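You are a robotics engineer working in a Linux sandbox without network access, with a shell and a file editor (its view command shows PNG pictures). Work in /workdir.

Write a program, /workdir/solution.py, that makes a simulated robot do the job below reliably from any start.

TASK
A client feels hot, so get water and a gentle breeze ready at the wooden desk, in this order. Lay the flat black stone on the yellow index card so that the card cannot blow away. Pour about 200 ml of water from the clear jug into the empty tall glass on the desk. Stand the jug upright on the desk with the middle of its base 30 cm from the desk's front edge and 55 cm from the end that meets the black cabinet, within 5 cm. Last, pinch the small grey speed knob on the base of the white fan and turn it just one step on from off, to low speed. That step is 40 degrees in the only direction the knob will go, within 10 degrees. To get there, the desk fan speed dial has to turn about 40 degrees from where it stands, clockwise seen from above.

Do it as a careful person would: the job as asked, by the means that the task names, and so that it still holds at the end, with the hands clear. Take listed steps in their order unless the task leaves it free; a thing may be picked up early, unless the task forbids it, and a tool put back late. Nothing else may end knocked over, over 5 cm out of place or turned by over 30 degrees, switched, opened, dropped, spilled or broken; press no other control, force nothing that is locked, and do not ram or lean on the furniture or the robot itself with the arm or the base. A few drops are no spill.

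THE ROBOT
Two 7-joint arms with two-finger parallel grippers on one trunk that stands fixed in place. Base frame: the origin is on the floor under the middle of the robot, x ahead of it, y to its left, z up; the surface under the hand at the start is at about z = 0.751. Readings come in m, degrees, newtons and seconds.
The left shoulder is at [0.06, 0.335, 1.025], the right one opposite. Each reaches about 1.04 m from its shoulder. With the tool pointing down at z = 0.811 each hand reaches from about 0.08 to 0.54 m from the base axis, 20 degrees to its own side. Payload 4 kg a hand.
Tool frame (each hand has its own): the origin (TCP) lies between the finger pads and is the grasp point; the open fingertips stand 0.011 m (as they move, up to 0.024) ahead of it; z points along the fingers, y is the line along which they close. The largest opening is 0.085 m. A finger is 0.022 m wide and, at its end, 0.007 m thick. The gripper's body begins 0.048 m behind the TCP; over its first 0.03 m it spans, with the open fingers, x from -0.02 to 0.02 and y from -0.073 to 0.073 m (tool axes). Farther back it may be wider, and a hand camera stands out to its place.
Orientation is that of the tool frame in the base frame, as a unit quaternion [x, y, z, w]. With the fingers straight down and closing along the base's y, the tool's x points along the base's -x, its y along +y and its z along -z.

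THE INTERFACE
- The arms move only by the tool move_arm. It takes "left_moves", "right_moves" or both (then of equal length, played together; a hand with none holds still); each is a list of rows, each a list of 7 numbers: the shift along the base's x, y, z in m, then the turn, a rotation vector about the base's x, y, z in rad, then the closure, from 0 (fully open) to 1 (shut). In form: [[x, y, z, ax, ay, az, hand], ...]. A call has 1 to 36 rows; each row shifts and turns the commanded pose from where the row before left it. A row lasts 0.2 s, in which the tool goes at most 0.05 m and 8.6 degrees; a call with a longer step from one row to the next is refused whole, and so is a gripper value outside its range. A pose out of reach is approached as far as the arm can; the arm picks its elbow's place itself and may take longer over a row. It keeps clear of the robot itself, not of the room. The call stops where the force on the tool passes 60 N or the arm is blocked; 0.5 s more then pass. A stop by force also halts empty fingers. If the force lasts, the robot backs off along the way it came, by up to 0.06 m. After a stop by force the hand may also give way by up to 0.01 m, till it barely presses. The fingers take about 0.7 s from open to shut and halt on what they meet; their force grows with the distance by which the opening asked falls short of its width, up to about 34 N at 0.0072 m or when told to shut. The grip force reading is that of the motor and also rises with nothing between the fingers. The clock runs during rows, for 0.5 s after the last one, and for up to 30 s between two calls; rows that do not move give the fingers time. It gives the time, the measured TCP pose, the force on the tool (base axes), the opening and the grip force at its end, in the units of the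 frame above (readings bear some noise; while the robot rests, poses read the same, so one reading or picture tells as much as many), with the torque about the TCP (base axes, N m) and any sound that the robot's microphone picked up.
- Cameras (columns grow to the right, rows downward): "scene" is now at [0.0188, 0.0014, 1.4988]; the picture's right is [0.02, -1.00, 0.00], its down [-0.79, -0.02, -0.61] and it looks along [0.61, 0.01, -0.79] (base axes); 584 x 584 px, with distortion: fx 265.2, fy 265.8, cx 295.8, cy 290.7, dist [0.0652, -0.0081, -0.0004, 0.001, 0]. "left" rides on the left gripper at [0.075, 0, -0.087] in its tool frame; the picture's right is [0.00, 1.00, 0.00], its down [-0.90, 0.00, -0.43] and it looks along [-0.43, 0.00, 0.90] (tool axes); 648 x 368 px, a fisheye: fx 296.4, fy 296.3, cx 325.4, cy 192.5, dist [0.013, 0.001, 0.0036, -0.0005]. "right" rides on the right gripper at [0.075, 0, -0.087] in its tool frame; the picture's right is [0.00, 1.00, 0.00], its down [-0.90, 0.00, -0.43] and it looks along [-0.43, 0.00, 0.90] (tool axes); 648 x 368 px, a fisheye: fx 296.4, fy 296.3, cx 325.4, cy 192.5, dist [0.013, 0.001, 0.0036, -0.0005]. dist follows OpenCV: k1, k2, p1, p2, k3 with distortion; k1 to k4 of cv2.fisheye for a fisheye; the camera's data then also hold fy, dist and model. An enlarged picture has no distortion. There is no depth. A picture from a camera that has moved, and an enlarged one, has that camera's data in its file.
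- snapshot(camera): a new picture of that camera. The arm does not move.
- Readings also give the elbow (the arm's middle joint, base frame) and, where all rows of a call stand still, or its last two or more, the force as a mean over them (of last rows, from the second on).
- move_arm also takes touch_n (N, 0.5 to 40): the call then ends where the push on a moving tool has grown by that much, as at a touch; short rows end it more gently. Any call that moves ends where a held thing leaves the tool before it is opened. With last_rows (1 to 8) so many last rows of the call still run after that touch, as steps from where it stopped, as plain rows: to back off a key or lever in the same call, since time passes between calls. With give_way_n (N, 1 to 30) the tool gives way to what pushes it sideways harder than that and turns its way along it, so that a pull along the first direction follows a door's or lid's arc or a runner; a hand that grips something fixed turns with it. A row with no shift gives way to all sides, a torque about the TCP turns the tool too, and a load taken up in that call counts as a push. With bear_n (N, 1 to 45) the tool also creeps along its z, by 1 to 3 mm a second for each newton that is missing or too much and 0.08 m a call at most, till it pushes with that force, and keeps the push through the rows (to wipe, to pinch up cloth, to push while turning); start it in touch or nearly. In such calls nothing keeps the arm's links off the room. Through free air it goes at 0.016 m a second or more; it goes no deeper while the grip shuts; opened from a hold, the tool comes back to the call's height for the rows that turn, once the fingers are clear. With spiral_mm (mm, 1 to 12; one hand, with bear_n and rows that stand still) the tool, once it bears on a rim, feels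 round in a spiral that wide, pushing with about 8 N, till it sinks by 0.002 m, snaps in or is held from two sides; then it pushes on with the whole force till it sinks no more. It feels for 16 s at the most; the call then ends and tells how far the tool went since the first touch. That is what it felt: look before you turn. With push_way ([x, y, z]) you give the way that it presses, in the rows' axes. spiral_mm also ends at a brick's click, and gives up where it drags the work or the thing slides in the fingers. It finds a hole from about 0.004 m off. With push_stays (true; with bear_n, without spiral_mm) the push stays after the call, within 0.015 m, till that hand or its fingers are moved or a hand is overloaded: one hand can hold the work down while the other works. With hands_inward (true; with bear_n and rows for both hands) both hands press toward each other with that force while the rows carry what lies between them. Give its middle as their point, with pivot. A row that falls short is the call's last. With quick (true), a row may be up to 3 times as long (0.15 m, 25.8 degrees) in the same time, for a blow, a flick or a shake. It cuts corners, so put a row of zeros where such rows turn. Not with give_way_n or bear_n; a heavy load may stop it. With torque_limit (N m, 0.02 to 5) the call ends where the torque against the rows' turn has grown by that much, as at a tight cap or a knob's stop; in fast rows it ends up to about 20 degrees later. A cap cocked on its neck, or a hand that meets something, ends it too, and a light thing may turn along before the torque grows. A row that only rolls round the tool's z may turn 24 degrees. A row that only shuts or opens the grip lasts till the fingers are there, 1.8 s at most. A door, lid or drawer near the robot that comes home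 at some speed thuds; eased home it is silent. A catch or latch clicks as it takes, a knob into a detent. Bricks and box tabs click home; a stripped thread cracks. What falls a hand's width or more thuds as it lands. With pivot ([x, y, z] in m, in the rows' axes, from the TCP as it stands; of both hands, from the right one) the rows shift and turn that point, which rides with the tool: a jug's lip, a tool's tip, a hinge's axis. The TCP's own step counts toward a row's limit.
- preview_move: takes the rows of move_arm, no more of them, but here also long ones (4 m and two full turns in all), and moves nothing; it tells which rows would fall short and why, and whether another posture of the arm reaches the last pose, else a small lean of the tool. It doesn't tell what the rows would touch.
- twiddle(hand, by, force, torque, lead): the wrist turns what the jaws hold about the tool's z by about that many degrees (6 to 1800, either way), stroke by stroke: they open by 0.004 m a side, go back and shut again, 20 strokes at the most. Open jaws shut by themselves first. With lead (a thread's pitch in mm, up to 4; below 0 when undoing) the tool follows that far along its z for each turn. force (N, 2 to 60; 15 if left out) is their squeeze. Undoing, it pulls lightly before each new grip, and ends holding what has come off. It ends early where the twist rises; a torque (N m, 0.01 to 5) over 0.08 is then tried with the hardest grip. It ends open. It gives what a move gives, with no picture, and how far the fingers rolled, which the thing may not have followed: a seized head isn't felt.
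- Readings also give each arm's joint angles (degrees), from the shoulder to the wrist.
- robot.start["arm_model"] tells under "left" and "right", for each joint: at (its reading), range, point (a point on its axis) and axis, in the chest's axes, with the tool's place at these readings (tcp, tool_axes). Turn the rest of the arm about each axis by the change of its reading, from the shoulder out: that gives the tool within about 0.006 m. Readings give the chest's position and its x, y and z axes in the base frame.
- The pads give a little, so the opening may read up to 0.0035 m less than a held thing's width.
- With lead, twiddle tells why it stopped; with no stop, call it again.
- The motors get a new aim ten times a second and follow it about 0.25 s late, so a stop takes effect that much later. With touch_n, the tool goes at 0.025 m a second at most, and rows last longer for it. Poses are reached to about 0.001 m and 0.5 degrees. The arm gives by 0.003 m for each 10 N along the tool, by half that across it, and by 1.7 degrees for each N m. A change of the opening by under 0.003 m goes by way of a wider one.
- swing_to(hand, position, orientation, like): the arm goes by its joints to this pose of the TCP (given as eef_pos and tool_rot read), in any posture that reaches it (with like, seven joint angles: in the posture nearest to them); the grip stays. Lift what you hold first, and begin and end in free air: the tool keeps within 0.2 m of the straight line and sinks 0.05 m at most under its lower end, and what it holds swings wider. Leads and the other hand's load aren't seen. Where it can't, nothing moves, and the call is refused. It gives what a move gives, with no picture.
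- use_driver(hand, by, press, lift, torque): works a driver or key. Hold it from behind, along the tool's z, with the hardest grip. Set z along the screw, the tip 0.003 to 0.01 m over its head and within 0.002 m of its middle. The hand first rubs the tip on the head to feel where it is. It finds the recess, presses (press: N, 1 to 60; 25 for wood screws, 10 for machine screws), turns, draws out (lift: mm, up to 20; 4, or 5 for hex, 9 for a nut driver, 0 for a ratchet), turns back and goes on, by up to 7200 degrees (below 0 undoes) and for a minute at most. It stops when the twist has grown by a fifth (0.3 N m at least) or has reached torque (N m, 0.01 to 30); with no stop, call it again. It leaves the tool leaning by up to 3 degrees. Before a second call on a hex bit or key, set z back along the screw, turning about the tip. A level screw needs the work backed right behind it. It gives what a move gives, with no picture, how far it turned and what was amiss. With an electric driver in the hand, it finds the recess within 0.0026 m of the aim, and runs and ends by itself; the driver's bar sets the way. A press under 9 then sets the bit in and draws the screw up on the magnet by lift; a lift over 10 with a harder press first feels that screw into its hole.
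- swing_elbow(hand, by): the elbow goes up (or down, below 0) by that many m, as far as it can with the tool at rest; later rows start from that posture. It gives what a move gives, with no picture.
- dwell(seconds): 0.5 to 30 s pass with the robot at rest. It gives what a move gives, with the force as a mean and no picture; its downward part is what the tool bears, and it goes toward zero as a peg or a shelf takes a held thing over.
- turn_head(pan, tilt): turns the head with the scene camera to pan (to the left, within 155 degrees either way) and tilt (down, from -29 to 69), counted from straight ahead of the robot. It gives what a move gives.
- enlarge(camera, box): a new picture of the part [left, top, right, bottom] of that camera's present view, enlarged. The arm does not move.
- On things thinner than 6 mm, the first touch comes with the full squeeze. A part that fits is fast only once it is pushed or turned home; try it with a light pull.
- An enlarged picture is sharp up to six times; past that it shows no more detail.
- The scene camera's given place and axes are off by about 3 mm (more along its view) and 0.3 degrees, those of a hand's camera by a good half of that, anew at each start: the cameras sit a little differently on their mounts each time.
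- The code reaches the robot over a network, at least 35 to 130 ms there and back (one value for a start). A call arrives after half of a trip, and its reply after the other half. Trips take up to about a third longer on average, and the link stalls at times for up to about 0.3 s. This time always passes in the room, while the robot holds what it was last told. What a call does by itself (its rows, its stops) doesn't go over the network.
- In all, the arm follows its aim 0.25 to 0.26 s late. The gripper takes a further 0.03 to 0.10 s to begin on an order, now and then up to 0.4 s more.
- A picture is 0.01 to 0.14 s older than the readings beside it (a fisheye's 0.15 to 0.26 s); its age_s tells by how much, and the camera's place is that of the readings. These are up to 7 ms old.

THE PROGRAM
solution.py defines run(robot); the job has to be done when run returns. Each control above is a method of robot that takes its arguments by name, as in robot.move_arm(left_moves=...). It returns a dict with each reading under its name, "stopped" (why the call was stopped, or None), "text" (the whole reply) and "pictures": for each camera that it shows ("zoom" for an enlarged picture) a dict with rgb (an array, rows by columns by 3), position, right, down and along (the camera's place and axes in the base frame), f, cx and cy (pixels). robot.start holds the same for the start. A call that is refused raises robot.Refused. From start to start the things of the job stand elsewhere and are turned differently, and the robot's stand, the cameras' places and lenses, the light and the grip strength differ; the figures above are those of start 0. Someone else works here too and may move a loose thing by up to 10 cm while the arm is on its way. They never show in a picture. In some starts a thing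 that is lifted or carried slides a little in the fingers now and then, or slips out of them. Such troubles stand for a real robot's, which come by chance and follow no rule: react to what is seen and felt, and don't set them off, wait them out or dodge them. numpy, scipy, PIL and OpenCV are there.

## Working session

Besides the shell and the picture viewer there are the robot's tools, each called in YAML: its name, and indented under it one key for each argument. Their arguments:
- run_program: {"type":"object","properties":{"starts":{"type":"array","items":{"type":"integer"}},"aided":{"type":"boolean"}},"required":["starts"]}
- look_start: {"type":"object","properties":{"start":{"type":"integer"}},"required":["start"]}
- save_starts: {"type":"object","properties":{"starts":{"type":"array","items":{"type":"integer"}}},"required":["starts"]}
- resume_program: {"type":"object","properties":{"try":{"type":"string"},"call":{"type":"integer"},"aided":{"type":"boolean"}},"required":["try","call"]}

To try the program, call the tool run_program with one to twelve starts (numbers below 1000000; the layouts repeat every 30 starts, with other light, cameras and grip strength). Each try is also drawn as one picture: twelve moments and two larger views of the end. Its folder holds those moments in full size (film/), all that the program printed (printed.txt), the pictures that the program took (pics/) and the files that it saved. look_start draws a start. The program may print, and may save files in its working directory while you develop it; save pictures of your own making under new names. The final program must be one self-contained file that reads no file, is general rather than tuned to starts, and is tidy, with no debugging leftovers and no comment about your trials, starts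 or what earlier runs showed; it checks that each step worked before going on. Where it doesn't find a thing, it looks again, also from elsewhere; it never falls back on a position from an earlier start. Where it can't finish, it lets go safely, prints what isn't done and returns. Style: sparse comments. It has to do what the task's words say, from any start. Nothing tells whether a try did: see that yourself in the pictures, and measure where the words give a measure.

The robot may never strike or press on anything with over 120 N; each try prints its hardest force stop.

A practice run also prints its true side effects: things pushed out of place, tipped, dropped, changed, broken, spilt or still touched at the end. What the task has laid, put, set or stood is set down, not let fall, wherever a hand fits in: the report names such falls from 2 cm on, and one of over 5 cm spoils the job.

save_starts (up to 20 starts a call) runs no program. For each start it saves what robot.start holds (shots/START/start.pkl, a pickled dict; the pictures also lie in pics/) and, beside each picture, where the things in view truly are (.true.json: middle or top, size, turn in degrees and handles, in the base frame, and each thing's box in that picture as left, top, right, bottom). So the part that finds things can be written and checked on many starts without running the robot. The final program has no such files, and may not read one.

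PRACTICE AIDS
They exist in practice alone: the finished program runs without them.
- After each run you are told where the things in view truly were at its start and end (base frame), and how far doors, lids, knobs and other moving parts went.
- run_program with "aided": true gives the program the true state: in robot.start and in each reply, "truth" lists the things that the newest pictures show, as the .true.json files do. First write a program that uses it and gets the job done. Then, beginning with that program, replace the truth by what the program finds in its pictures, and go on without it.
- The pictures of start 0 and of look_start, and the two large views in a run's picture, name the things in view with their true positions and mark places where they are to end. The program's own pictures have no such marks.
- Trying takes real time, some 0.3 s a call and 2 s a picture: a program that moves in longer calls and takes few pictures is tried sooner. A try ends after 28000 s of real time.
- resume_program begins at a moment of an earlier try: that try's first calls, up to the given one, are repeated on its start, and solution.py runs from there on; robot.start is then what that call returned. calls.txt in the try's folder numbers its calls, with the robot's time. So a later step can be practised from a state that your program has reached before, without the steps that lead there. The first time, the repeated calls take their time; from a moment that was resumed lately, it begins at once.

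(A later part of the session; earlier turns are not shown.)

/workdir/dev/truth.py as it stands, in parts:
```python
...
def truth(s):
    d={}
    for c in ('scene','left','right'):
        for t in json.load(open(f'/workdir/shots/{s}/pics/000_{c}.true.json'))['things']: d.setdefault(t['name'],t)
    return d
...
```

```bash
cd /workdir && ls -la . src dev runs | head -100 && cat src/a_base.py src/b_vision.py src/c_desk.py
```

```text
.:
total 36
drwxr-xr-x  8 agent agent 4096 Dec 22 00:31 .
drwxr-xr-x 22 root  root  4096 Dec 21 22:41 ..
drwxr-xr-x  3 agent agent 4096 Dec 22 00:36 dev
drwxr-xr-x  2 agent agent 4096 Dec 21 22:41 pics
drwxr-xr-x 17 agent agent 4096 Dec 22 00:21 runs
drwxr-xr-x 22 agent agent 4096 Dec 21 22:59 shots
-rw-r--r--  1 agent agent 2428 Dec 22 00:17 solution.py
drwxr-xr-x  2 agent agent 4096 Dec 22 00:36 src
drwxr-xr-x  3 agent agent 4096 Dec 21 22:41 start0

dev:
total 9380
drwxr-xr-x 3 agent agent    4096 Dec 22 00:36 .
drwxr-xr-x 8 agent agent    4096 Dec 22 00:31 ..
drwxr-xr-x 2 agent agent    4096 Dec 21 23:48 __pycache__
-rw-r--r-- 1 agent agent 1551043 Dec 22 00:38 a.png
-rw-r--r-- 1 agent agent 2229087 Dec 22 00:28 b.png
-rw-r--r-- 1 agent agent    1897 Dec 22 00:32 cal.py
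-rw-r--r-- 1 agent agent     725 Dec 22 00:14 chk.py
-rw-r--r-- 1 agent agent     652 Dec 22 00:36 d1.py
-rw-r--r-- 1 agent agent    1075 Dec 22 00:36 d2.py
-rw-r--r-- 1 agent agent     437 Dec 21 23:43 g.py
-rw-r--r-- 1 agent agent    2700 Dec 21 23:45 kin.py
-rw-r--r-- 1 agent agent    4208 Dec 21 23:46 lib0.py
-rw-r--r-- 1 agent agent 2827868 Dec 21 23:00 m0.png
-rw-r--r-- 1 agent agent 2903069 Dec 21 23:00 m1.png
-rw-r--r-- 1 agent agent     275 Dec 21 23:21 mm.py
-rw-r--r-- 1 agent agent    1821 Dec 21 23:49 mock0.py
-rw-r--r-- 1 agent agent     662 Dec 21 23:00 mont.py
-rw-r--r-- 1 agent agent    1443 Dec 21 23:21 rect.py
-rw-r--r-- 1 agent agent     755 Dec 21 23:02 t2.py
-rw-r--r-- 1 agent agent     998 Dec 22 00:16 t3.py
-rw-r--r-- 1 agent agent     270 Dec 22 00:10 tm.py
-rw-r--r-- 1 agent agent    1048 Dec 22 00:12 tq.py
-rw-r--r-- 1 agent agent     965 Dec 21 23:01 truth.py
-rw-r--r-- 1 agent agent    1784 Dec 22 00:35 v1.py

runs:
total 68
drwxr-xr-x 17 agent agent 4096 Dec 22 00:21 .
drwxr-xr-x  8 agent agent 4096 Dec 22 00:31 ..
drwxr-xr-x  3 agent agent 4096 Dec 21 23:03 002_start11
drwxr-xr-x  4 agent agent 4096 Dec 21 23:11 003_start5
drwxr-xr-x  4 agent agent 4096 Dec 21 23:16 004_start5
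drwxr-xr-x  4 agent agent 4096 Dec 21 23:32 005_start0
drwxr-xr-x  4 agent agent 4096 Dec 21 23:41 006_start7
drwxr-xr-x  4 agent agent 4096 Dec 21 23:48 007_start11
drwxr-xr-x  4 agent agent 4096 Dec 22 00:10 008_start11
drwxr-xr-x  4 agent agent 4096 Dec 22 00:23 009_start32
drwxr-xr-x  4 agent agent 4096 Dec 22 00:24 009_start33
drwxr-xr-x  4 agent agent 4096 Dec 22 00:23 009_start34
drwxr-xr-x  4 agent agent 4096 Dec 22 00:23 009_start36
drwxr-xr-x  4 agent agent 4096 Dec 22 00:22 009_start42
drwxr-xr-x  4 agent agent 4096 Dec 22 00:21 009_start43
drwxr-xr-x  4 agent agent 4096 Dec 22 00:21 009_start46
drwxr-xr-x  4 agent agent 4096 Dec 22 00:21 009_start49

src:
total 24
drwxr-xr-x 2 agent agent 4096 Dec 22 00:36 .
drwxr-xr-x 8 agent agent 4096 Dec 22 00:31 ..
-rw-r--r-- 1 agent agent 2237 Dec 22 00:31 a_base.py
-rw-r--r-- 1 agent agent 4979 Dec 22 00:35 b_vision.py
-rw-r--r-- 1 agent agent 3661 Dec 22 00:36 c_desk.py
"""Weights the card with the stone, pours a glass of water, stands the jug in its place and sets the fan to low."""
from dataclasses import dataclass

import cv2
import numpy as np
from numpy.linalg import inv, norm
from scipy import ndimage, stats
from scipy.spatial.transform import Rotation

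DESK = 0.751
RNG = np.random.default_rng(0)


class Failed(Exception):
    """A step could not be done."""


# Poses are 4 x 4 matrices, or stacks of them. Angles are in degrees.

def shift(x=0.0, y=0.0, z=0.0):
    offset = np.stack(np.broadcast_arrays(x, y, z), -1)
    pose = np.tile(np.eye(4), offset.shape[:-1] + (1, 1))
    pose[..., :3, 3] = offset
    return pose


def turn(axis, degrees):
    i, j = {'x': (1, 2), 'y': (2, 0), 'z': (0, 1)}[axis]
    angle = np.radians(degrees)
    pose = shift(np.zeros_like(angle))
    pose[..., i, i] = pose[..., j, j] = np.cos(angle)
    pose[..., j, i], pose[..., i, j] = np.sin(angle), -np.sin(angle)
    return pose


def standing(x, y, heading=0.0):
    return shift(x, y, DESK) @ turn('z', heading)


def aimed(heading, pitch):
    """The tool pointing along heading and down by pitch, its camera on top."""
    return turn('z', heading) @ turn('y', pitch + 90) @ turn('z', 180)


def place(pose):
    return pose[..., :3, 3]


def spot(pose):
    return pose[..., :2, 3]


def heading_of(pose):
    return np.degrees(np.arctan2(pose[..., 1, 0], pose[..., 0, 0]))


def wrapped(degrees, period=360):
    return (degrees + period / 2) % period - period / 2


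def carried(pose, points):
    return points @ np.swapaxes(pose[..., :3, :3], -1, -2) + place(pose)[..., None, :]


def twist(start, end):
    """The shift and the rotation vector that lead from one pose to another."""
    spin = Rotation.from_matrix(end[..., :3, :3] @ np.swapaxes(start[..., :3, :3], -1, -2)).as_rotvec()
    return np.concatenate([place(end) - place(start), spin], -1)


def twisted(pose, by):
    moved = np.array(np.broadcast_to(pose, by.shape[:-1] + (4, 4)))
    moved[..., :3, :3] = Rotation.from_rotvec(by[..., 3:]).as_matrix() @ moved[..., :3, :3]
    moved[..., :3, 3] += by[..., :3]
    return moved


def combinations(*choices):
    return [grid.ravel() for grid in np.meshgrid(*choices, indexing='ij')]


# Seeing

@dataclass(eq=False)
class Outline:
    """A closed curve on a thing: a dark line, or an edge with the lower shade inside."""
    name: str
    points: np.ndarray
    shade: tuple
    contrast: float
    width: float
    line: bool = False
    period: float = 360
    enough: float = 0.5


AROUND = np.linspace(-np.pi, np.pi, 48, endpoint=False)


def ring(radius, height, squash=1.0):
    return np.stack(np.broadcast_arrays(radius * np.cos(AROUND), squash * radius * np.sin(AROUND), height), -1)


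def oblong(length, width, height):
    corners = np.array([(-1, -1), (1, -1), (1, 1), (-1, 1), (-1, -1)]) * (length / 2, width / 2)
    sides = np.concatenate([np.linspace(a, b, 10)[1:-1] for a, b in zip(corners, corners[1:])])
    return np.column_stack([sides, np.full(len(sides), height)])


GREY = (0.3, 0.5, 0.2)
JUG = Outline('jug', ring(0.0488 + 0.0131 * np.exp(-(AROUND / 0.346) ** 2), 0.209), GREY, 0.35, 0.003, line=True)
GLASS = Outline('glass', ring(0.0332, 0.157), GREY, 0.35, 0.003, line=True, period=0)
STONE = Outline('stone', ring(0.0375, 0.011, 0.755), (2, 0, -1), 0.9, 0.006, period=180)
CARD = Outline('card', oblong(0.127, 0.076, 0.002), (-0.5, -0.5, 1), 0.8, 0.005, period=180)
FAN = Outline('fan', ring(0.108, 0.006), (1, 0, -1), 0.25, 0.006, period=0)
KNOB = Outline('knob', ring(0.0152, np.where(np.cos(AROUND) < 0, 0.036, 0.05)), GREY, 0.4, 0.002, period=0)


class Picture:
    def __init__(self, data):
        self.data = data
        self.eye = np.array(data['position'], float)
        self.axes = np.array([data['right'], data['down'], data['along']], np.float32)
        self.light = np.log(data['rgb'].astype(np.float32) + 6)

    def project(self, points):
        data = self.data
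        x, y, z = np.moveaxis((points - self.eye).astype(np.float32) @ self.axes.T, -1, 0)
        k = [float(value) for value in data.get('dist', ())]
        if data.get('model') == 'fisheye':
            radius = np.hypot(x, y) + 1e-9
            angle = np.arctan2(radius, z)
            scale = angle * np.polyval(k[::-1] + [1], angle ** 2) / radius
        else:
            scale = 1 / np.maximum(z, 1e-3)
            if k:
                scale *= np.polyval([k[4], k[1], k[0], 1], np.minimum((x * x + y * y) * scale ** 2, 4))
        pixels = [data['f'] * x * scale + data['cx'], data.get('fy', data['f']) * y * scale + data['cy']]
        return np.stack(pixels, -1).astype(np.float32)

    def sample(self, image, pixels):
        return cv2.remap(image, pixels, None, cv2.INTER_LINEAR, borderValue=(np.nan,) * 4)

    def scorer(self, outline, near):
        """A function that tells, from 0 to 1, how much of the outline shows at each of some poses."""
        reach = max(1.3, outline.width * self.data['f'] / max(0.1, norm(near - self.eye)))
        image = cv2.GaussianBlur(self.light @ np.float32(outline.shade), (0, 0), 0.35 * reach)

        def score(poses):
            pixels = self.project(carried(poses, outline.points))
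            along = np.roll(pixels, -1, 1) - np.roll(pixels, 1, 1)
            out = along[..., ::-1] * np.float32([-reach, reach]) / (np.hypot(along[..., :1], along[..., 1:]) + 1e-6)
            inner, outer = self.sample(image, pixels - out), self.sample(image, pixels + out)
            contrast = np.minimum(inner, outer) - self.sample(image, pixels) if outline.line else outer - inner
            return np.tanh(np.fmax(contrast, 0) / outline.contrast).mean(1)
        return score


def climb(score, trials, step, rounds=14):
    """The best of the trials, bettered by ever smaller random steps, and its score."""
    for _ in range(rounds):
        best = trials[np.argsort(-score(trials))[:20]]
        trials = np.concatenate([best, np.repeat(best, 15, 0) + step * RNG.normal(size=(300, len(step)))])
        step = 0.75 * step
    scores = score(trials)
    return trials[scores.argmax()], scores.max()


def match(picture, outline, near, reach, count=1):
    """The best places of the outline on the desk within reach of a spot, as (score, pose)."""
    score = picture.scorer(outline, np.array([*near, DESK + outline.points[0, 2]]))
    pitch = outline.width * (0.8 if outline.line else 1.6)
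    steps = np.arange(-reach, reach, pitch)
    headings = np.arange(0, 180, 15) if outline.period == 180 else [0]
    grid = np.column_stack(combinations(near[0] + steps, near[1] + steps, headings))
    scores = np.concatenate([score(standing(*part.T)) for part in np.array_split(grid, len(grid) // 5000 + 1)])
    found = []
    for _ in range(count):
        seed = grid[scores.argmax()]
        scores[norm(grid[:, :2] - seed[:2], axis=1) < 0.04] = 0
        step = np.array([pitch, pitch, 10 if outline.period else 0])
        trials = seed + RNG.uniform(-1, 1, (3000, 3)) * (1.5 * pitch, 1.5 * pitch, outline.period / 2)
        best, top = climb(lambda v: score(standing(*v.T)), trials, step / 2)
        found.append((top, standing(*best)))
    return sorted(found, key=lambda each: -each[0])


class Desk:
    """The desk's edges and a rough height map of what stands on it, from one picture of the head camera."""
    CELL = 0.005
    LOW = (0.1, -0.75)
    HEIGHTS = (0.02, 0.05, 0.1, 0.24)

    def __init__(self, picture, loose):
        x, y = np.meshgrid(*(np.arange(low, low + size, self.CELL) for low, size in zip(self.LOW, (1.1, 1.6))),
                           indexing='ij')
        cells = np.dstack([x, y, np.full_like(x, DESK)])
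        light = picture.sample(cv2.GaussianBlur(picture.light, (0, 0), 1), picture.project(cells))
        warmth = light[..., 0] - light[..., 2]
        middle = (abs(x - 0.5) < 0.2) & (abs(y) < 0.35)
        redder = warmth - np.nanmedian(warmth[middle])
        darker = np.nanmedian(light[middle, 1]) - light[..., 1]
        wood = ndimage.binary_opening((abs(redder - 0.03) < 0.14) & (darker < 1.1), iterations=2)
        labels, _ = ndimage.label(wood)
        wood = labels == np.bincount(labels[wood]).argmax()

        columns, rows = wood.sum(0) > 30, wood.sum(1) > 30
        columns &= abs(y[0]) < 0.4
        front = np.array(stats.siegelslopes(np.where(wood, x, 9).min(0)[columns], y[0, columns]))
        self.inward = np.array([1, -front[0]]) / np.hypot(1, front[0])
        self.leftward = np.array([-self.inward[1], self.inward[0]])
        depth, along = cells[..., :2] @ self.inward, cells[..., :2] @ self.leftward
        self.front = np.median(np.where(wood, depth, 9).min(0)[columns])
        self.back = np.percentile(np.where(wood, depth, 0).max(0)[columns], 70)
        self.end = np.percentile(np.where(wood, along, 9).min(1)[rows], 25)

        for pose, radius, height in loose:
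            column = np.concatenate([ring(radius, 0), ring(radius, height)])
            points = carried(pose, column)
            shadow = picture.eye + (points - picture.eye) * (DESK - picture.eye[2]) / (points - picture.eye)[:, 2:]
            hull = cv2.convexHull(np.int32((shadow[:, 1::-1] - self.LOW[::-1]) / self.CELL))
            covered = cv2.fillConvexPoly(np.zeros(x.shape, np.uint8), hull, 1) > 0
            wood |= covered & ((height < 0.05) | (redder < 0.2))
        top = (depth > self.front + 0.01) & (depth < self.back - 0.01) & (along > self.end + 0.01)
        things = ndimage.binary_opening(~wood & top & np.isfinite(warmth))

        # A thing is no taller than its silhouette allows; only those that reach up to the wall count as tall.
        labels, _ = ndimage.label(things)
        tall = things & np.isin(labels, labels[depth > self.back - 0.03])
        self.gaps = []
        for below in (0,) + self.HEIGHTS[:-1]:
            stretch = (picture.eye[2] - DESK) / (picture.eye[2] - DESK - below)
            behind = picture.eye[:2] + (cells[..., :2] - picture.eye[:2]) * stretch
            things = things & self.lookup(~wood, behind) & (tall if below == self.HEIGHTS[-2] else True)
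            self.gaps.append(ndimage.distance_transform_edt(~things) * self.CELL)

    def lookup(self, grid, spots):
        index = np.clip(np.rint((spots - self.LOW) / self.CELL).astype(int), 0, np.array(grid.shape[:2]) - 1)
        return grid[index[..., 0], index[..., 1]]

    def at(self, from_front, from_end):
        return (self.front + from_front) * self.inward + (self.end + from_end) * self.leftward

    def room(self, points):
        """How far the points are from the wall and from the things that stay where they are."""
        gaps = self.lookup(np.dstack(self.gaps), points[..., :2])
        above = np.maximum(points[..., 2:] - DESK - self.HEIGHTS, 0)
        return np.minimum(np.hypot(gaps, above).min(-1), self.back + 0.03 - points[..., :2] @ self.inward)
```

```bash
cd /workdir && cat dev/lib0.py dev/kin.py dev/tq.py dev/mock0.py dev/truth.py dev/v1.py dev/d2.py dev/mm.py
```

```text
import numpy as np, cv2, pickle, os
from scipy.spatial.transform import Rotation as Rot
def unit(v):
    v=np.asarray(v,float);return v/np.linalg.norm(v)
def frame(z,x):
    z=unit(z);x=np.asarray(x,float);x=unit(x-z*(x@z));return np.column_stack([x,np.cross(z,x),z])
def aim(yaw,pitch,roll=0):
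    """tool z at heading yaw, pitched down by pitch; camera on top for roll 0"""
    y,p=np.radians([yaw,pitch])
    z=[np.cos(y)*np.cos(p),np.sin(y)*np.cos(p),-np.sin(p)]
    x=[np.cos(y)*np.sin(p),np.sin(y)*np.sin(p),np.cos(p)]
    return frame(z,x)@Rot.from_euler('z',roll,degrees=True).as_matrix()
class Bot:
    def __init__(s,robot):
        s.r=robot;s.last=robot.start;s.grip={'left':0.,'right':0.};s.cmd={h:s.pose(h) for h in s.grip}
    def pose(s,h): return np.array(s.last[h+'_eef_pos']),Rot.from_quat(s.last[h+'_tool_rot']).as_matrix()
    def rows(s,h,p,R,v=0.04,w=7.5):
        p0,R0=s.cmd[h]
        d=np.asarray(p)-p0;rv=Rot.from_matrix(R@R0.T).as_rotvec()
        n=int(max(1,np.ceil(np.linalg.norm(d)/v),np.ceil(np.degrees(np.linalg.norm(rv))/w)))
        return [[*(d/n),*(rv/n),s.grip[h]]]*n
    def go(s,h,p,R,v=0.04,w=7.5,**k):
        rows=s.rows(h,p,R,v,w)
        for i in range(0,len(rows),36):
            s.last=s.r.move_arm(**{h+'_moves':[list(map(float,r)) for r in rows[i:i+36]]},**k)
            if s.last['stopped']: print('STOPPED',s.last['stopped']);s.cmd[h]=s.pose(h);return s.last
        s.cmd[h]=(np.array(p,float),R)
        return s.last
    def swing(s,h,p,R,**k):
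        s.last=s.r.swing_to(hand=h,position=list(map(float,p)),orientation=Rot.from_matrix(R).as_quat().tolist(),**k);s.cmd[h]=(np.array(p,float),R);return s.last
def project(c,P):
    P=np.asarray(P,float)-c['position']
    x,y,z=P@c['right'],P@c['down'],P@c['along']
    m=c.get('model');d=c.get('dist')
    if m=='fisheye':
        r=np.hypot(x,y)+1e-12;t=np.arctan2(r,z);t2=t*t
        td=t*(1+t2*(d[0]+t2*(d[1]+t2*(d[2]+t2*d[3]))));a,b=x/r*td,y/r*td
    else:
        a,b=x/z,y/z
        if m=='radial':
            r2=a*a+b*b;k=1+r2*(d[0]+r2*(d[1]+r2*d[4]))
            a,b=a*k+2*d[2]*a*b+d[3]*(r2+2*a*a),b*k+d[2]*(r2+2*b*b)+2*d[3]*a*b
    return np.stack([c['f']*a+c['cx'],c.get('fy',c['f'])*b+c['cy']],-1)
def turn_z(b,h,deg):
    n=int(np.ceil(abs(deg)/20))
    b.last=b.r.move_arm(**{h+'_moves':[[0,0,0,0,0,float(np.radians(deg)/n),b.grip[h]]]*n})
    b.cmd[h]=(b.cmd[h][0],Rot.from_euler('z',deg,degrees=True).as_matrix()@b.cmd[h][1])
def setgrip(b,h,g,n=1):
    b.grip[h]=g
    b.last=b.r.move_arm(**{h+'_moves':[[0,0,0,0,0,0,g]]*n});return b.last
def tr(r): return {t['name']:t for t in r['truth']}
def show(b,h,tag,name='water jug',q=False):
    r=b.last;j=tr(r).get(name,{})
    print(tag,r['stopped'],'p',r[h+'_eef_pos'],'F',r.get(h+'_mean force',r[h+'_ft_force']),'T',r[h+'_ft_torque'],'o',r[h+'_opening'],r[h+'_gripper_force'],*(['q',r[h+'_joint angles'],'el',r[h+'_elbow']] if q else []),'|',j.get('centre'),j.get('yaw'),j.get('tilt'),j.get('handles'),[ (k,v) for k,v in r.items() if 'sound' in k or 'hear' in k])
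def zoom(b,P,w,cam='scene'):
    c=b.r.snapshot(camera=cam)['pictures'][cam] if cam!='scene' or not hasattr(b,'sc') else b.sc
    if cam=='scene': b.sc=c
    u,v=project(c,P)
    return b.r.enlarge(camera=cam,box=[int(u-w),int(v-w),int(u+w),int(v+w)])['pictures']['zoom']
def jugpose(r):
    j=tr(r)['water jug'];a=np.radians(j['yaw']);d=np.array([np.cos(a),np.sin(a),0])
    return np.array([*j['centre'][:2],0.751])-0.023*d,d,j['yaw']

def settle(b,h,p,R,sq=0.6):
    """lower until the desk bears the load"""
    p0,R0=b.cmd[h]
    b.go(h,p,R,v=0.003,w=1)
import time
class Timed:
    def __init__(s,r):
        s.r=r;s.start=r.start;s.Refused=r.Refused;s.log=[];s.clock=0
    def __getattr__(s,n):
        f=getattr(s.r,n)
        def g(**k):
            t=time.time();o=f(**k)
            c=o.get('clock',s.clock)
            s.log.append((n,k,{a:v for a,v in o.items() if a!='pictures'},time.time()-t,c-s.clock));s.clock=c
            pickle.dump(s.log,open('log.pkl','wb'));return o
        return g
def dirv(a): return np.array([np.cos(np.radians(a)),np.sin(np.radians(a)),0])
def rz(a): return Rot.from_euler('z',a,degrees=True).as_matrix()
UP=np.array([0,0,1.])
import sys;sys.path.insert(0,'/workdir/dev')
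from lib0 import *
class Chain:
    def __init__(s,start,h):
        m=start['arm_model'][h];o=np.array(start['chest position']);A=np.array(start['chest axes']).T
        s.q0=np.radians(m['at']);s.lim=np.radians(m['range'])
        s.pt=np.array(m['point'])@A.T+o;s.ax=np.array([unit(a) for a in m['axis']])@A.T
        s.tcp=A@m['tcp']+o;s.R=Rot.from_matrix(A@np.array(m['tool_axes']).T).as_matrix()
    def fk(s,q):
        Rs=Rot.from_rotvec(s.ax*(q-s.q0)[:,None]).as_matrix()
        R=np.eye(3);t=np.zeros(3);P=[];W=[]
        for i in range(7):
            P.append(R@s.pt[i]+t);W.append(R@s.ax[i])
            t=t+R@(s.pt[i]-Rs[i]@s.pt[i]);R=R@Rs[i]
        p=R@s.tcp+t;P=np.array(P);W=np.array(W)
        return p,R@s.R,np.vstack([np.cross(W,p-P).T,W.T]),P
    def step(s,q,p,R,it=4,w=np.ones(7),null=None):
        for _ in range(it):
            p0,R0,J,P=s.fk(q)
            e=np.r_[p-p0,Rot.from_matrix(R@R0.T).as_rotvec()]
            Jw=J*w;Ji=Jw.T@np.linalg.inv(J@Jw.T+1e-5*np.eye(6))
            dq=Ji@e
            if null is not None: dq=dq+(np.eye(7)-Ji@J)@null(q,P)
            q=np.clip(q+dq/max(1,np.abs(dq).max()/0.3),s.lim[:,0],s.lim[:,1])
        p0,R0,J,P=s.fk(q)
        return q,np.linalg.norm(p-p0)+0.2*Rot.from_matrix(R@R0.T).magnitude(),P
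    def follow(s,q,p,R,**k):
        p0,R0,_,_=s.fk(q);rv=Rot.from_matrix(R@R0.T).as_rotvec()
        n=int(max(1,np.linalg.norm(p-p0)/0.02,np.linalg.norm(rv)/0.07));worst=0
        for t in np.arange(1,n+1)/n:
            q,e,P=s.step(q,p0+t*(p-p0),Rot.from_rotvec(rv*t).as_matrix()@R0,**k);worst=max(worst,e)
        return q,worst,P
def start(s): return pickle.load(open(f'/workdir/shots/{s}/start.pkl','rb'))
if __name__=='__main__':
    np.set_printoptions(precision=3,suppress=True,linewidth=160)
    st=start(7);c=Chain(st,'left');q=c.q0.copy();print(np.degrees(q))
    q[6]-=np.radians(170)
    obs=[([0.5,0,1.0],aim(-90,20,0),[16.7, 37.8, 17.5, 107.1, -86.6, 80.7, 142.6]),([0.5,0,1.0],aim(-90,0,45),[-38.6, 94.5, -87.4, 106.2, 1.5, 22.4, 138.8]),([0.5,0,1.0],aim(-90,0,-45),[-37.2, 82.6, -74.2, 106.2, -38.3, 28.2, 83.8]),([0.55,0,1.0],aim(-10,30,0),[5.2, 50.1, -74.7, 117.4, -63.0, -82.9, 61.5])]
    for p,R,qq in obs:
        q,e,P=c.follow(q,np.array(p),R);print(np.degrees(q).round(0),round(e,4),P[3],qq,c.fk(np.radians(qq))[0]);q=np.radians(qq)
    st=start(5);c=Chain(st,'left');q,e,P=c.follow(c.q0,np.array([0.35,0.42,1.2]),aim(0,90,180));print(np.degrees(q),e,[-91.1, 17.8, -99.9, 77.7, 18.0, 104.4, 175.5])
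    c=Chain(st,'right');q,e,P=c.follow(c.q0,np.array([0.30,-0.42,1.2]),aim(0,90,180));print(np.degrees(q),e,[-90.3, 32.0, -123.3, 82.9, 28.8, 113.2, 154.7])
from kin import *
np.set_printoptions(precision=1,suppress=True,linewidth=160)
def torque(c,q,F,T=np.zeros(3)):
    p,R,J,P=c.fk(q);W=J[3:].T
    s,e,w=P[1],P[3],P[5]
    ms=[(1.16,s+(e-s)*0.24,1),(1.16,s+(e-s)*0.78,2),(0.93,e+(w-e)*0.24,3),(0.68,e+(w-e)*0.87,4),(0.68,w+R[:,2]*0.045,5),(0.5,w+R[:,2]*0.135,6),(1.05,w+R[:,2]*0.22,6)]
    t=J[:3].T@F+J[3:].T@T
    for m,x,k in ms:
        for i in range(k+1): t[i]+=W[i]@np.cross(x-P[i],[0,0,-9.81*m])
    return t
if __name__=='__main__':
    c=Chain(start(11),'left')
    L=pickle.load(open('runs/008_start11/log.pkl','rb'))
    for n,k,o,w,_ in L[:30]:
        if 'left_joint angles' in o:
            print(n,o['left_eef_pos'],o['left_ft_force'],torque(c,np.radians(o['left_joint angles']),np.array(o['left_ft_force']),np.array(o['left_ft_torque'])))
    print(L[8][2]['text'][:600])
    print({k for n,_,o,w,_ in L for k in o})
    for n,k,o,w,_ in L:
        for l in o['text'].split('\n'):
            if not any(l.startswith(a) for a in ('left','right','clock','chest','head')): print(n,l)
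from kin import *
import runpy,copy
from truth import truth
class Mock:
    class Refused(Exception): pass
    def __init__(s,n):
        s.start=start(n);s.start['truth']=list(truth(n).values());s.c={h:Chain(s.start,h) for h in ('left','right')};s.q={h:s.c[h].q0.copy() for h in s.c}
        s.p={h:(s.c[h].tcp.copy(),s.c[h].R.copy()) for h in s.c};s.t=0
    def rep(s):
        r=dict(s.start);r['clock']=s.t;r['pictures']=dict(s.start['pictures'],zoom=s.start['pictures']['scene'])
        for h in s.c:
            p,R,_,P=s.c[h].fk(s.q[h]);r[h+'_eef_pos']=p.round(4).tolist();r[h+'_tool_rot']=Rot.from_matrix(R).as_quat().tolist();r[h+'_joint angles']=np.degrees(s.q[h]).round().tolist();r[h+'_elbow']=P[3].round(2).tolist();r[h+'_mean force']=[0,0,s.t*0.03]
        return r
    def move_arm(s,left_moves=None,right_moves=None,**k):
        for h,rows in (('left',left_moves),('right',right_moves)):
            for r in rows or []:
                p,R=s.p[h];roll=np.linalg.norm(r[:3])<1e-9 and np.linalg.norm(np.cross(r[3:6],R[:,2]))<1e-2
                assert len(rows)<=36 and np.linalg.norm(r[:3])<=0.05 and np.degrees(np.linalg.norm(r[3:6]))<=(24 if roll else 8.6) and 0<=r[6]<=1,r
                s.p[h]=(p+r[:3],Rot.from_rotvec(r[3:6]).as_matrix()@R);s.q[h],e,_=s.c[h].step(s.q[h],*s.p[h]);s.t+=0.2
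        return s.rep()
    def swing_to(s,hand,position,orientation,like=None):
        s.p[hand]=(np.array(position),Rot.from_quat(orientation).as_matrix());s.q[hand]=s.c[hand].step(np.radians(like) if like else s.q[hand],*s.p[hand],it=40)[0];return s.rep()
    def dwell(s,seconds): s.t+=seconds;return s.rep()
    def __getattr__(s,n): return lambda **k:s.rep()
if __name__=='__main__':
    os.chdir('/tmp');m=Mock(int(sys.argv[1]));runpy.run_path('/workdir/solution.py')['run'](m);print('sim time',m.t)
import json,sys
def truth(s):
    d={}
    for c in ('scene','left','right'):
        for t in json.load(open(f'/workdir/shots/{s}/pics/000_{c}.true.json'))['things']: d.setdefault(t['name'],t)
    return d
if __name__=='__main__':
    import collections
    names=collections.Counter()
    for s in range(20):
        d=truth(s)
        names.update(d.keys())
        o=f'{s:2d} '
        for n in ['spa stone','index card','water jug','tall glass','desk fan speed dial','desk fan vanes','desk']:
            t=d.get(n)
            if t is None: o+=' none';continue
            c=t.get('centre',t.get('top'))
            o+=f" | {c[0]:.3f} {c[1]:.3f} "+(f"{t['yaw']:.0f}" if 'yaw' in t else f'{c[2]}')
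        print(o)
    print(names)
    for s in range(20):
        d=truth(s)
        print(s,[d[n]['size'] for n in ['spa stone','index card','water jug','tall glass']],d['desk']['top'][2],d['desk']['size'],d['desk fan vanes']['axis'],d['water jug']['handles'])
import sys,time,glob,pickle,json
sys.path.insert(0,'/workdir/dev')
from rect import load
from mont import mont
exec(open('/workdir/src/a_base.py').read()+open('/workdir/src/b_vision.py').read())
np.set_printoptions(precision=4,suppress=True,linewidth=170)
def truth_of(run):
    L=pickle.load(open(run+'/log.pkl','rb'))
    return {t['name']:t for t in [o for n,k,o,w,c in L if n=='snapshot'][0]['truth']}
def true_pose(T,o):
    t=T[{'jug':'water jug','glass':'tall glass','stone':'spa stone','card':'index card','knob':'desk fan speed dial','fan':'desk fan speed dial'}[o.name]]
    P=standing(*t['centre'][:2],t.get('yaw',0))
    if o.name=='jug': P=P@shift(-0.023)@turn('z',180)
    if o.name=='fan': P=P@shift(0.07)
    return P
def draw(pic,o,P,im=None,col=(0,0,255)):
    if im is None: im=np.clip(pic.data['rgb'][...,::-1]*1.4,0,255).astype(np.uint8).copy()
    for u in pic.project(carried(P,o.points)): cv2.circle(im,(int(round(u[0]*8)),int(round(u[1]*8))),8,col,-1,cv2.LINE_AA,3)
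    return im
if __name__=='__main__':
  ims=[]
  for run in sorted(glob.glob('/workdir/runs/009_*')):
    T=truth_of(run);ov=Picture(load(run+'/pics/005_zoom.png'))
    for o,n in ((JUG,8),(GLASS,9),(STONE,10),(CARD,5),(FAN,5),(KNOB,11)):
        P=true_pose(T,o);t=time.time()
        f=match(ov,o,(0.6,0),0.48,3) if o is not KNOB else []
        t=time.time()-t
        pic=Picture(load(run+f'/pics/{n:03d}_zoom.png'))
        s,Q=match(pic,o,spot(P)+(0.01,0.01),0.05)[0]
        print(run[-2:],o.name,f'{t:.1f}s',[(round(float(s),2),round(norm(spot(Q)-spot(P)),3)) for s,Q in f],'| zoom',round(s,2),spot(Q)-spot(P),round(wrapped(heading_of(Q)-heading_of(P),o.period or 1e-9),1))
        if run[-2:] in('33','42') : ims.append(draw(pic,o,Q))
  cv2.imwrite('/workdir/dev/a.png',mont(ims,4))
from v1 import *
exec(open('/workdir/src/c_desk.py').read())
ims=[]
for run in sorted(glob.glob('/workdir/runs/009_*')):
    pic=Picture(load(run+'/pics/005_zoom.png'));T=truth_of(run)
    P={o.name:match(pic,o,spot(true_pose(T,o)),0.03)[0][1] for o in (JUG,GLASS,STONE,CARD)}
    t=time.time()
    d=Desk(pic,[(P['jug']@shift(-0.02),0.1,0.21),(P['glass'],0.045,0.16),(P['stone'],0.05,0.02),(P['card'],0.08,0.002)])
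    top=np.array(T['desk']['top'][:2])
    print(run[-2:],round(time.time()-t,2),d.inward,np.array([d.front,d.back,d.end])-(top-(0.72,0.297))[[0,0,1]],d.at(0.3,0.55)-(top-(0.22,0.25)))
    H=sum((g==0)*60 for g in d.gaps)
    ims.append(cv2.resize(cv2.applyColorMap(H[::-1,::-1].astype(np.uint8),cv2.COLORMAP_JET),None,fx=2,fy=2,interpolation=0))
    far=Picture(load(run+'/pics/006_zoom.png'))
    for o in (GLASS,JUG,STONE): print('   ',o.name,[(round(float(s),2),spot(Q).round(2)) for s,Q in match(pic,o,(0.6,0),0.48,4)],'far',[(round(float(s),2),spot(Q).round(2)) for s,Q in match(far,o,(0.75,0.05),0.35,2)])
cv2.imwrite('/workdir/dev/a.png',mont(ims,3))
import sys,cv2;sys.path.insert(0,'/workdir/dev')
from mont import mont
out,cols=sys.argv[1],int(sys.argv[2])
ims=[]
for f in sys.argv[3:]:
    i=cv2.imread(f);cv2.putText(i,'/'.join(f.split('/')[-3::2]),(5,15),0,0.5,(0,0,255),1);ims.append(i)
cv2.imwrite(out,mont(ims,cols))
```

View /workdir/start0/pics/000_scene.png

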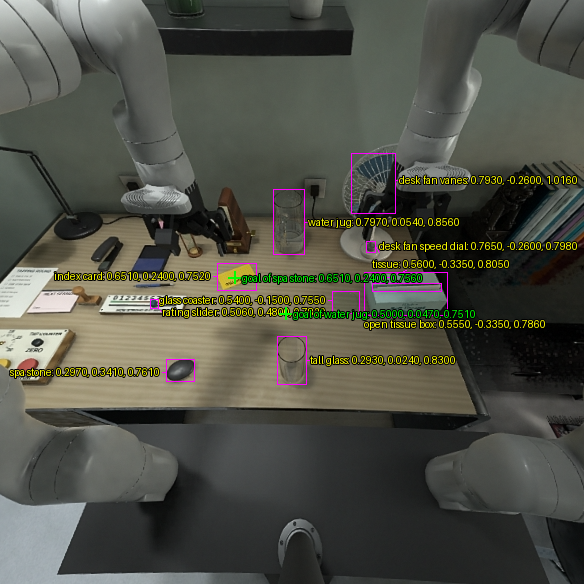

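```bash
cd /workdir && python dev/truth.py | head -21; cat solution.py; ls runs/008_start11 runs/008_start11/pics | head -150 | tr '\n' ' '; python -c "
import sys;sys.path.insert(0,'dev')
from truth import truth
for k,v in truth(0).items(): print(k,{a:b for a,b in v.items() if a not in('name','box')})
"
```

```text
 0  | 0.297 0.341 -54 | 0.651 0.240 118 | 0.797 0.054 171 | 0.293 0.024 56 | 0.765 -0.260 0.798 | 0.793 -0.260 1.016 | 0.720 0.297 -90
 1  | 0.393 0.172 93 | 0.585 0.235 66 | 0.928 0.091 172 | 0.432 -0.087 -45 | 0.815 -0.210 0.798 none | 0.770 0.347 -90
 2  | 0.380 0.057 10 | 0.726 0.174 -83 | 0.764 -0.047 -179 | 0.293 -0.137 -34 | 0.815 -0.310 0.798 none | 0.770 0.247 -90
 3  | 0.399 0.259 55 | 0.463 0.053 -179 | 0.617 0.120 -87 | 0.301 -0.241 -180 | 0.765 -0.260 0.798 | 0.793 -0.260 1.016 | 0.720 0.297 -90
 4  | 0.337 0.251 -172 | 0.570 -0.018 -82 | 0.928 0.061 -19 | 0.401 -0.326 -117 | 0.765 -0.310 0.798 none | 0.720 0.247 -90
 5  | 0.384 0.115 -50 | 0.521 0.303 -24 | 0.827 0.084 -66 | 0.336 -0.225 101 | 0.765 -0.260 0.798 | 0.793 -0.260 1.016 | 0.720 0.297 -90
 6  | 0.366 -0.026 146 | 0.598 0.009 -95 | 0.944 0.062 8 | 0.298 -0.194 -74 | 0.815 -0.260 0.798 none | 0.770 0.297 -90
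 7  | 0.456 -0.017 151 | 0.506 0.210 169 | 0.703 0.048 -95 | 0.333 -0.290 179 | 0.765 -0.260 0.798 | 0.793 -0.260 1.016 | 0.720 0.297 -90
 8  | 0.329 0.258 -39 | 0.553 0.237 158 | 0.815 0.054 102 | 0.299 0.009 78 | 0.765 -0.210 0.798 | 0.793 -0.210 1.016 | 0.720 0.347 -90
 9  | 0.407 0.276 65 | 0.677 0.222 146 | 0.758 0.047 -14 | 0.315 0.007 98 | 0.815 -0.260 0.798 | 0.843 -0.260 1.016 | 0.770 0.297 -90
10  | 0.295 0.103 -106 | 0.629 0.232 21 | 0.756 0.001 0 | 0.258 -0.212 161 | 0.765 -0.260 0.798 none | 0.720 0.297 -90
11  | 0.373 0.341 147 | 0.609 0.166 -178 | 0.968 0.071 -15 | 0.431 -0.177 12 | 0.815 -0.260 0.798 none | 0.770 0.297 -90
12  | 0.355 0.350 -94 | 0.633 0.212 -48 | 0.587 0.017 138 | 0.384 -0.369 74 | 0.765 -0.260 0.798 | 0.793 -0.260 1.016 | 0.720 0.297 -90
13  | 0.452 0.289 -117 | 0.524 0.091 7 | 0.708 0.089 -132 | 0.271 0.044 -132 | 0.765 -0.260 0.798 | 0.793 -0.260 1.016 | 0.720 0.297 -90
14  | 0.354 0.199 71 | 0.637 0.088 -10 | 0.890 0.042 105 | 0.374 -0.317 -132 | 0.815 -0.310 0.798 none | 0.770 0.247 -90
15  | 0.301 0.266 -32 | 0.692 0.176 44 | 0.714 -0.002 9 | 0.418 -0.314 -28 | 0.815 -0.310 0.798 none | 0.770 0.247 -90
16  | 0.238 0.107 -5 | 0.664 0.188 105 | 0.839 0.033 -172 | 0.283 -0.215 -94 | 0.765 -0.260 0.798 none | 0.720 0.297 -90
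17  | 0.361 -0.004 177 | 0.545 0.022 -111 | 0.887 0.069 -79 | 0.411 -0.213 -83 | 0.815 -0.260 0.798 none | 0.770 0.297 -90
18  | 0.344 -0.015 125 | 0.656 0.082 -119 | 0.844 0.048 -154 | 0.474 -0.244 -173 | 0.815 -0.260 0.798 none | 0.770 0.297 -90
19  | 0.519 0.062 -24 | 0.586 -0.075 28 | 0.819 -0.004 -14 | 0.319 -0.039 93 | 0.815 -0.310 0.798 none | 0.770 0.247 -90
Counter({'spa stone': 20, 'index card': 20, 'water jug': 20, 'tall glass': 20, 'desk': 20, 'desk fan speed dial': 20, 'tissue': 14, 'glass coaster': 13, 'open tissue box': 12, 'desk fan vanes': 8, 'metronome weight': 5, 'rating slider': 2})
import sys,os
sys.path.insert(0,'/workdir/dev')
from lib0 import *
def run(robot):
    robot=Timed(robot)
    b=Bot(robot)
    n=21
    d={h:(np.array([0.30,y,1.21])-b.cmd[h][0])/n for h,y in (('left',0.5),('right',-0.48))}
    a=np.radians(179.9)/n
    b.last=robot.move_arm(left_moves=[[*map(float,d['left']),0,0,a,0]]*n,right_moves=[[*map(float,d['right']),0,0,-a,0]]*n);b.cmd={k:b.pose(k) for k in b.cmd}
    show(b,'left','park',q=True);show(b,'right','park',q=True)
    robot.turn_head(pan=0,tilt=52)
    b.last=robot.snapshot(camera='scene');c=b.sc=b.last['pictures']['scene'];T=tr(b.last);print(b.last.keys())
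    f=c['f'];w=0.78*f
    robot.enlarge(camera='scene',box=[int(c['cx']-w),int(c['cy']-w),int(c['cx']+w),int(c['cy']+w)])
    def z(P,r):
        zoom(b,P,max(20,r*f/np.linalg.norm(np.array(P)-c['position'])))
    z([0.75,0.02,0.88],0.3)
    z([0.36,-0.15,0.86],0.27)
    z(T['water jug']['centre'],0.16)
    z(T['tall glass']['centre'],0.13)
    z(T['spa stone']['centre'],0.13)
    K=np.array(T['desk fan speed dial']['centre'])
    z(K,0.07)
    mode=int(abs(robot.start['head pan, tilt'][0])*10)%2
    if os.path.basename(os.getcwd()).endswith(('32','33','34','36')):
        h='right'
        def k(tag):
            show(b,h,tag,q=True);t=tr(b.last).get('desk fan speed dial');print('   ',t and (t['now'],t['centre']),[l for l in b.last['text'].split('\n') if not l.startswith(('left','right','clock','chest','head'))])
        body=os.path.basename(os.getcwd()).endswith(('32','34'))
        h0=20 if body else 0
        pitch=38
        R=aim(h0,pitch)
        corner=np.array([K[0],K[1],0.789 if body else 0.799])+0.003*dirv(h0)
        p=corner-R@[-0.011,0,0.022]
        b.grip[h]=0.45
        b.go(h,[0.5,-0.33,1.1],aim(0,60));k('via')
        b.go(h,p-0.12*R[:,2],R);k('hover')
        zoom(b,K,70,cam=h)
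        b.go(h,p-0.03*R[:,2],R);k('near')
        zoom(b,K,90,cam=h)
        b.go(h,p,R,v=0.005,touch_n=6);k('at')
        setgrip(b,h,1.0);k('shut')
        robot.snapshot(camera=h)
        for a in (10,20,30,40):
            Q=rz(-a);b.go(h,K+Q@(p-K),Q@R,w=2.5);k(f'turn {a}')
        b.last=robot.snapshot(camera=h);k('turned')
        setgrip(b,h,0.45);k('open')
        b.go(h,K+Q@(p-K)-0.08*(Q@R)[:,2],Q@R);k('off')
        zoom(b,K,70,cam=h)
        b.go(h,[0.5,-0.4,1.1],aim(0,60));k('via')
        z(K,0.07)
        print(robot.preview_move(right_moves=[[0.6,0,0,0,0,0,0]])['text'])
runs/008_start11: calls.txt film film.png log.pkl pics printed.txt solution.py  runs/008_start11/pics: 000_left.json 000_left.png 000_right.json 000_right.png 000_scene.json 000_scene.png 003_scene.json 003_scene.png 007_left.json 007_left.png 009_left.json 009_left.png 017_zoom.json 017_zoom.png 022_scene.json 022_scene.png 027_left.json 027_left.png 037_zoom.json 037_zoom.png 060_zoom.json 060_zoom.png 065_zoom.json 065_zoom.png 070_zoom.json 070_zoom.png 084_zoom.json 084_zoom.png 086_scene.json 086_scene.png 088_scene.json 088_scene.png spa stone {'centre': [0.297, 0.341, 0.761], 'size': [0.074, 0.056, 0.02], 'yaw': -54.0, 'tilt': 0, 'foot_top_z': [0.751, 0.771]}
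index card {'centre': [0.651, 0.24, 0.752], 'size': [0.127, 0.076, 0.002], 'yaw': 118.0, 'tilt': 0, 'foot_top_z': [0.75, 0.754]}
water jug {'centre': [0.797, 0.054, 0.856], 'size': [0.175, 0.119, 0.21], 'yaw': 171.0, 'tilt': 0, 'foot_top_z': [0.751, 0.961], 'handles': [[0.718, 0.067, 0.885]]}
tall glass {'centre': [0.293, 0.024, 0.83], 'size': [0.069, 0.068, 0.158], 'yaw': 56.0, 'tilt': 0, 'foot_top_z': [0.751, 0.909]}
desk {'top': [0.72, 0.297, 0.751], 'size': [1.44, 0.5], 'yaw': -90.0}
desk fan speed dial {'centre': [0.765, -0.26, 0.798], 'handles': [[0.765, -0.26, 0.797]], 'moves': 'turns', 'axis': [0.0, 0.0, -1.0], 'pivot': [0.765, -0.26, 0.787], 'now': 0.0, 'shut_open': [0.0, 120.0]}
desk fan vanes {'centre': [0.793, -0.26, 1.016], 'moves': 'turns', 'axis': [1.0, 0.0, 0.0], 'pivot': [0.82, -0.26, 1.016], 'now': 0.0, 'shut_open': [0.0, 180.0]}
tissue {'centre': [0.56, -0.335, 0.805], 'corners': [[0.614, -0.43, 0.8], [0.603, -0.234, 0.8], [0.504, -0.24, 0.8], [0.514, -0.435, 0.8]], 'top_z': 0.84}
glass coaster {'centre': [0.54, -0.15, 0.755], 'size': [0.091, 0.091, 0.009], 'yaw': -90.0, 'tilt': 0, 'foot_top_z': [0.751, 0.76]}
open tissue box {'centre': [0.555, -0.335, 0.786], 'size': [0.216, 0.117, 0.07], 'yaw': -87.0, 'tilt': 0, 'foot_top_z': [0.751, 0.821]}
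metronome weight {'centre': [0.782, 0.27, 0.898], 'handles': [[0.78, 0.27, 0.897]], 'moves': 'slides', 'axis': [0.0, 0.0, 1.0], 'now': -0.0, 'shut_open': [-0.03, 0.028]}
rating slider {'centre': [0.506, 0.48, 0.782], 'handles': [[0.506, 0.48, 0.784]], 'moves': 'slides', 'axis': [0.0, -1.0, 0.0], 'now': 0.14, 'shut_open': [0.0, 0.2]}Traceback (most recent call last):
  File "/workdir/dev/truth.py", line 23, in <module>
    print(s,[d[n]['size'] for n in ['spa stone','index card','water jug','tall glass']],d['desk']['top'][2],d['desk']['size'],d['desk fan vanes']['axis'],d['water jug']['handles'])
                                                                                                                              ~^^^^^^^^^^^^^^^^^^
KeyError: 'desk fan vanes'
```

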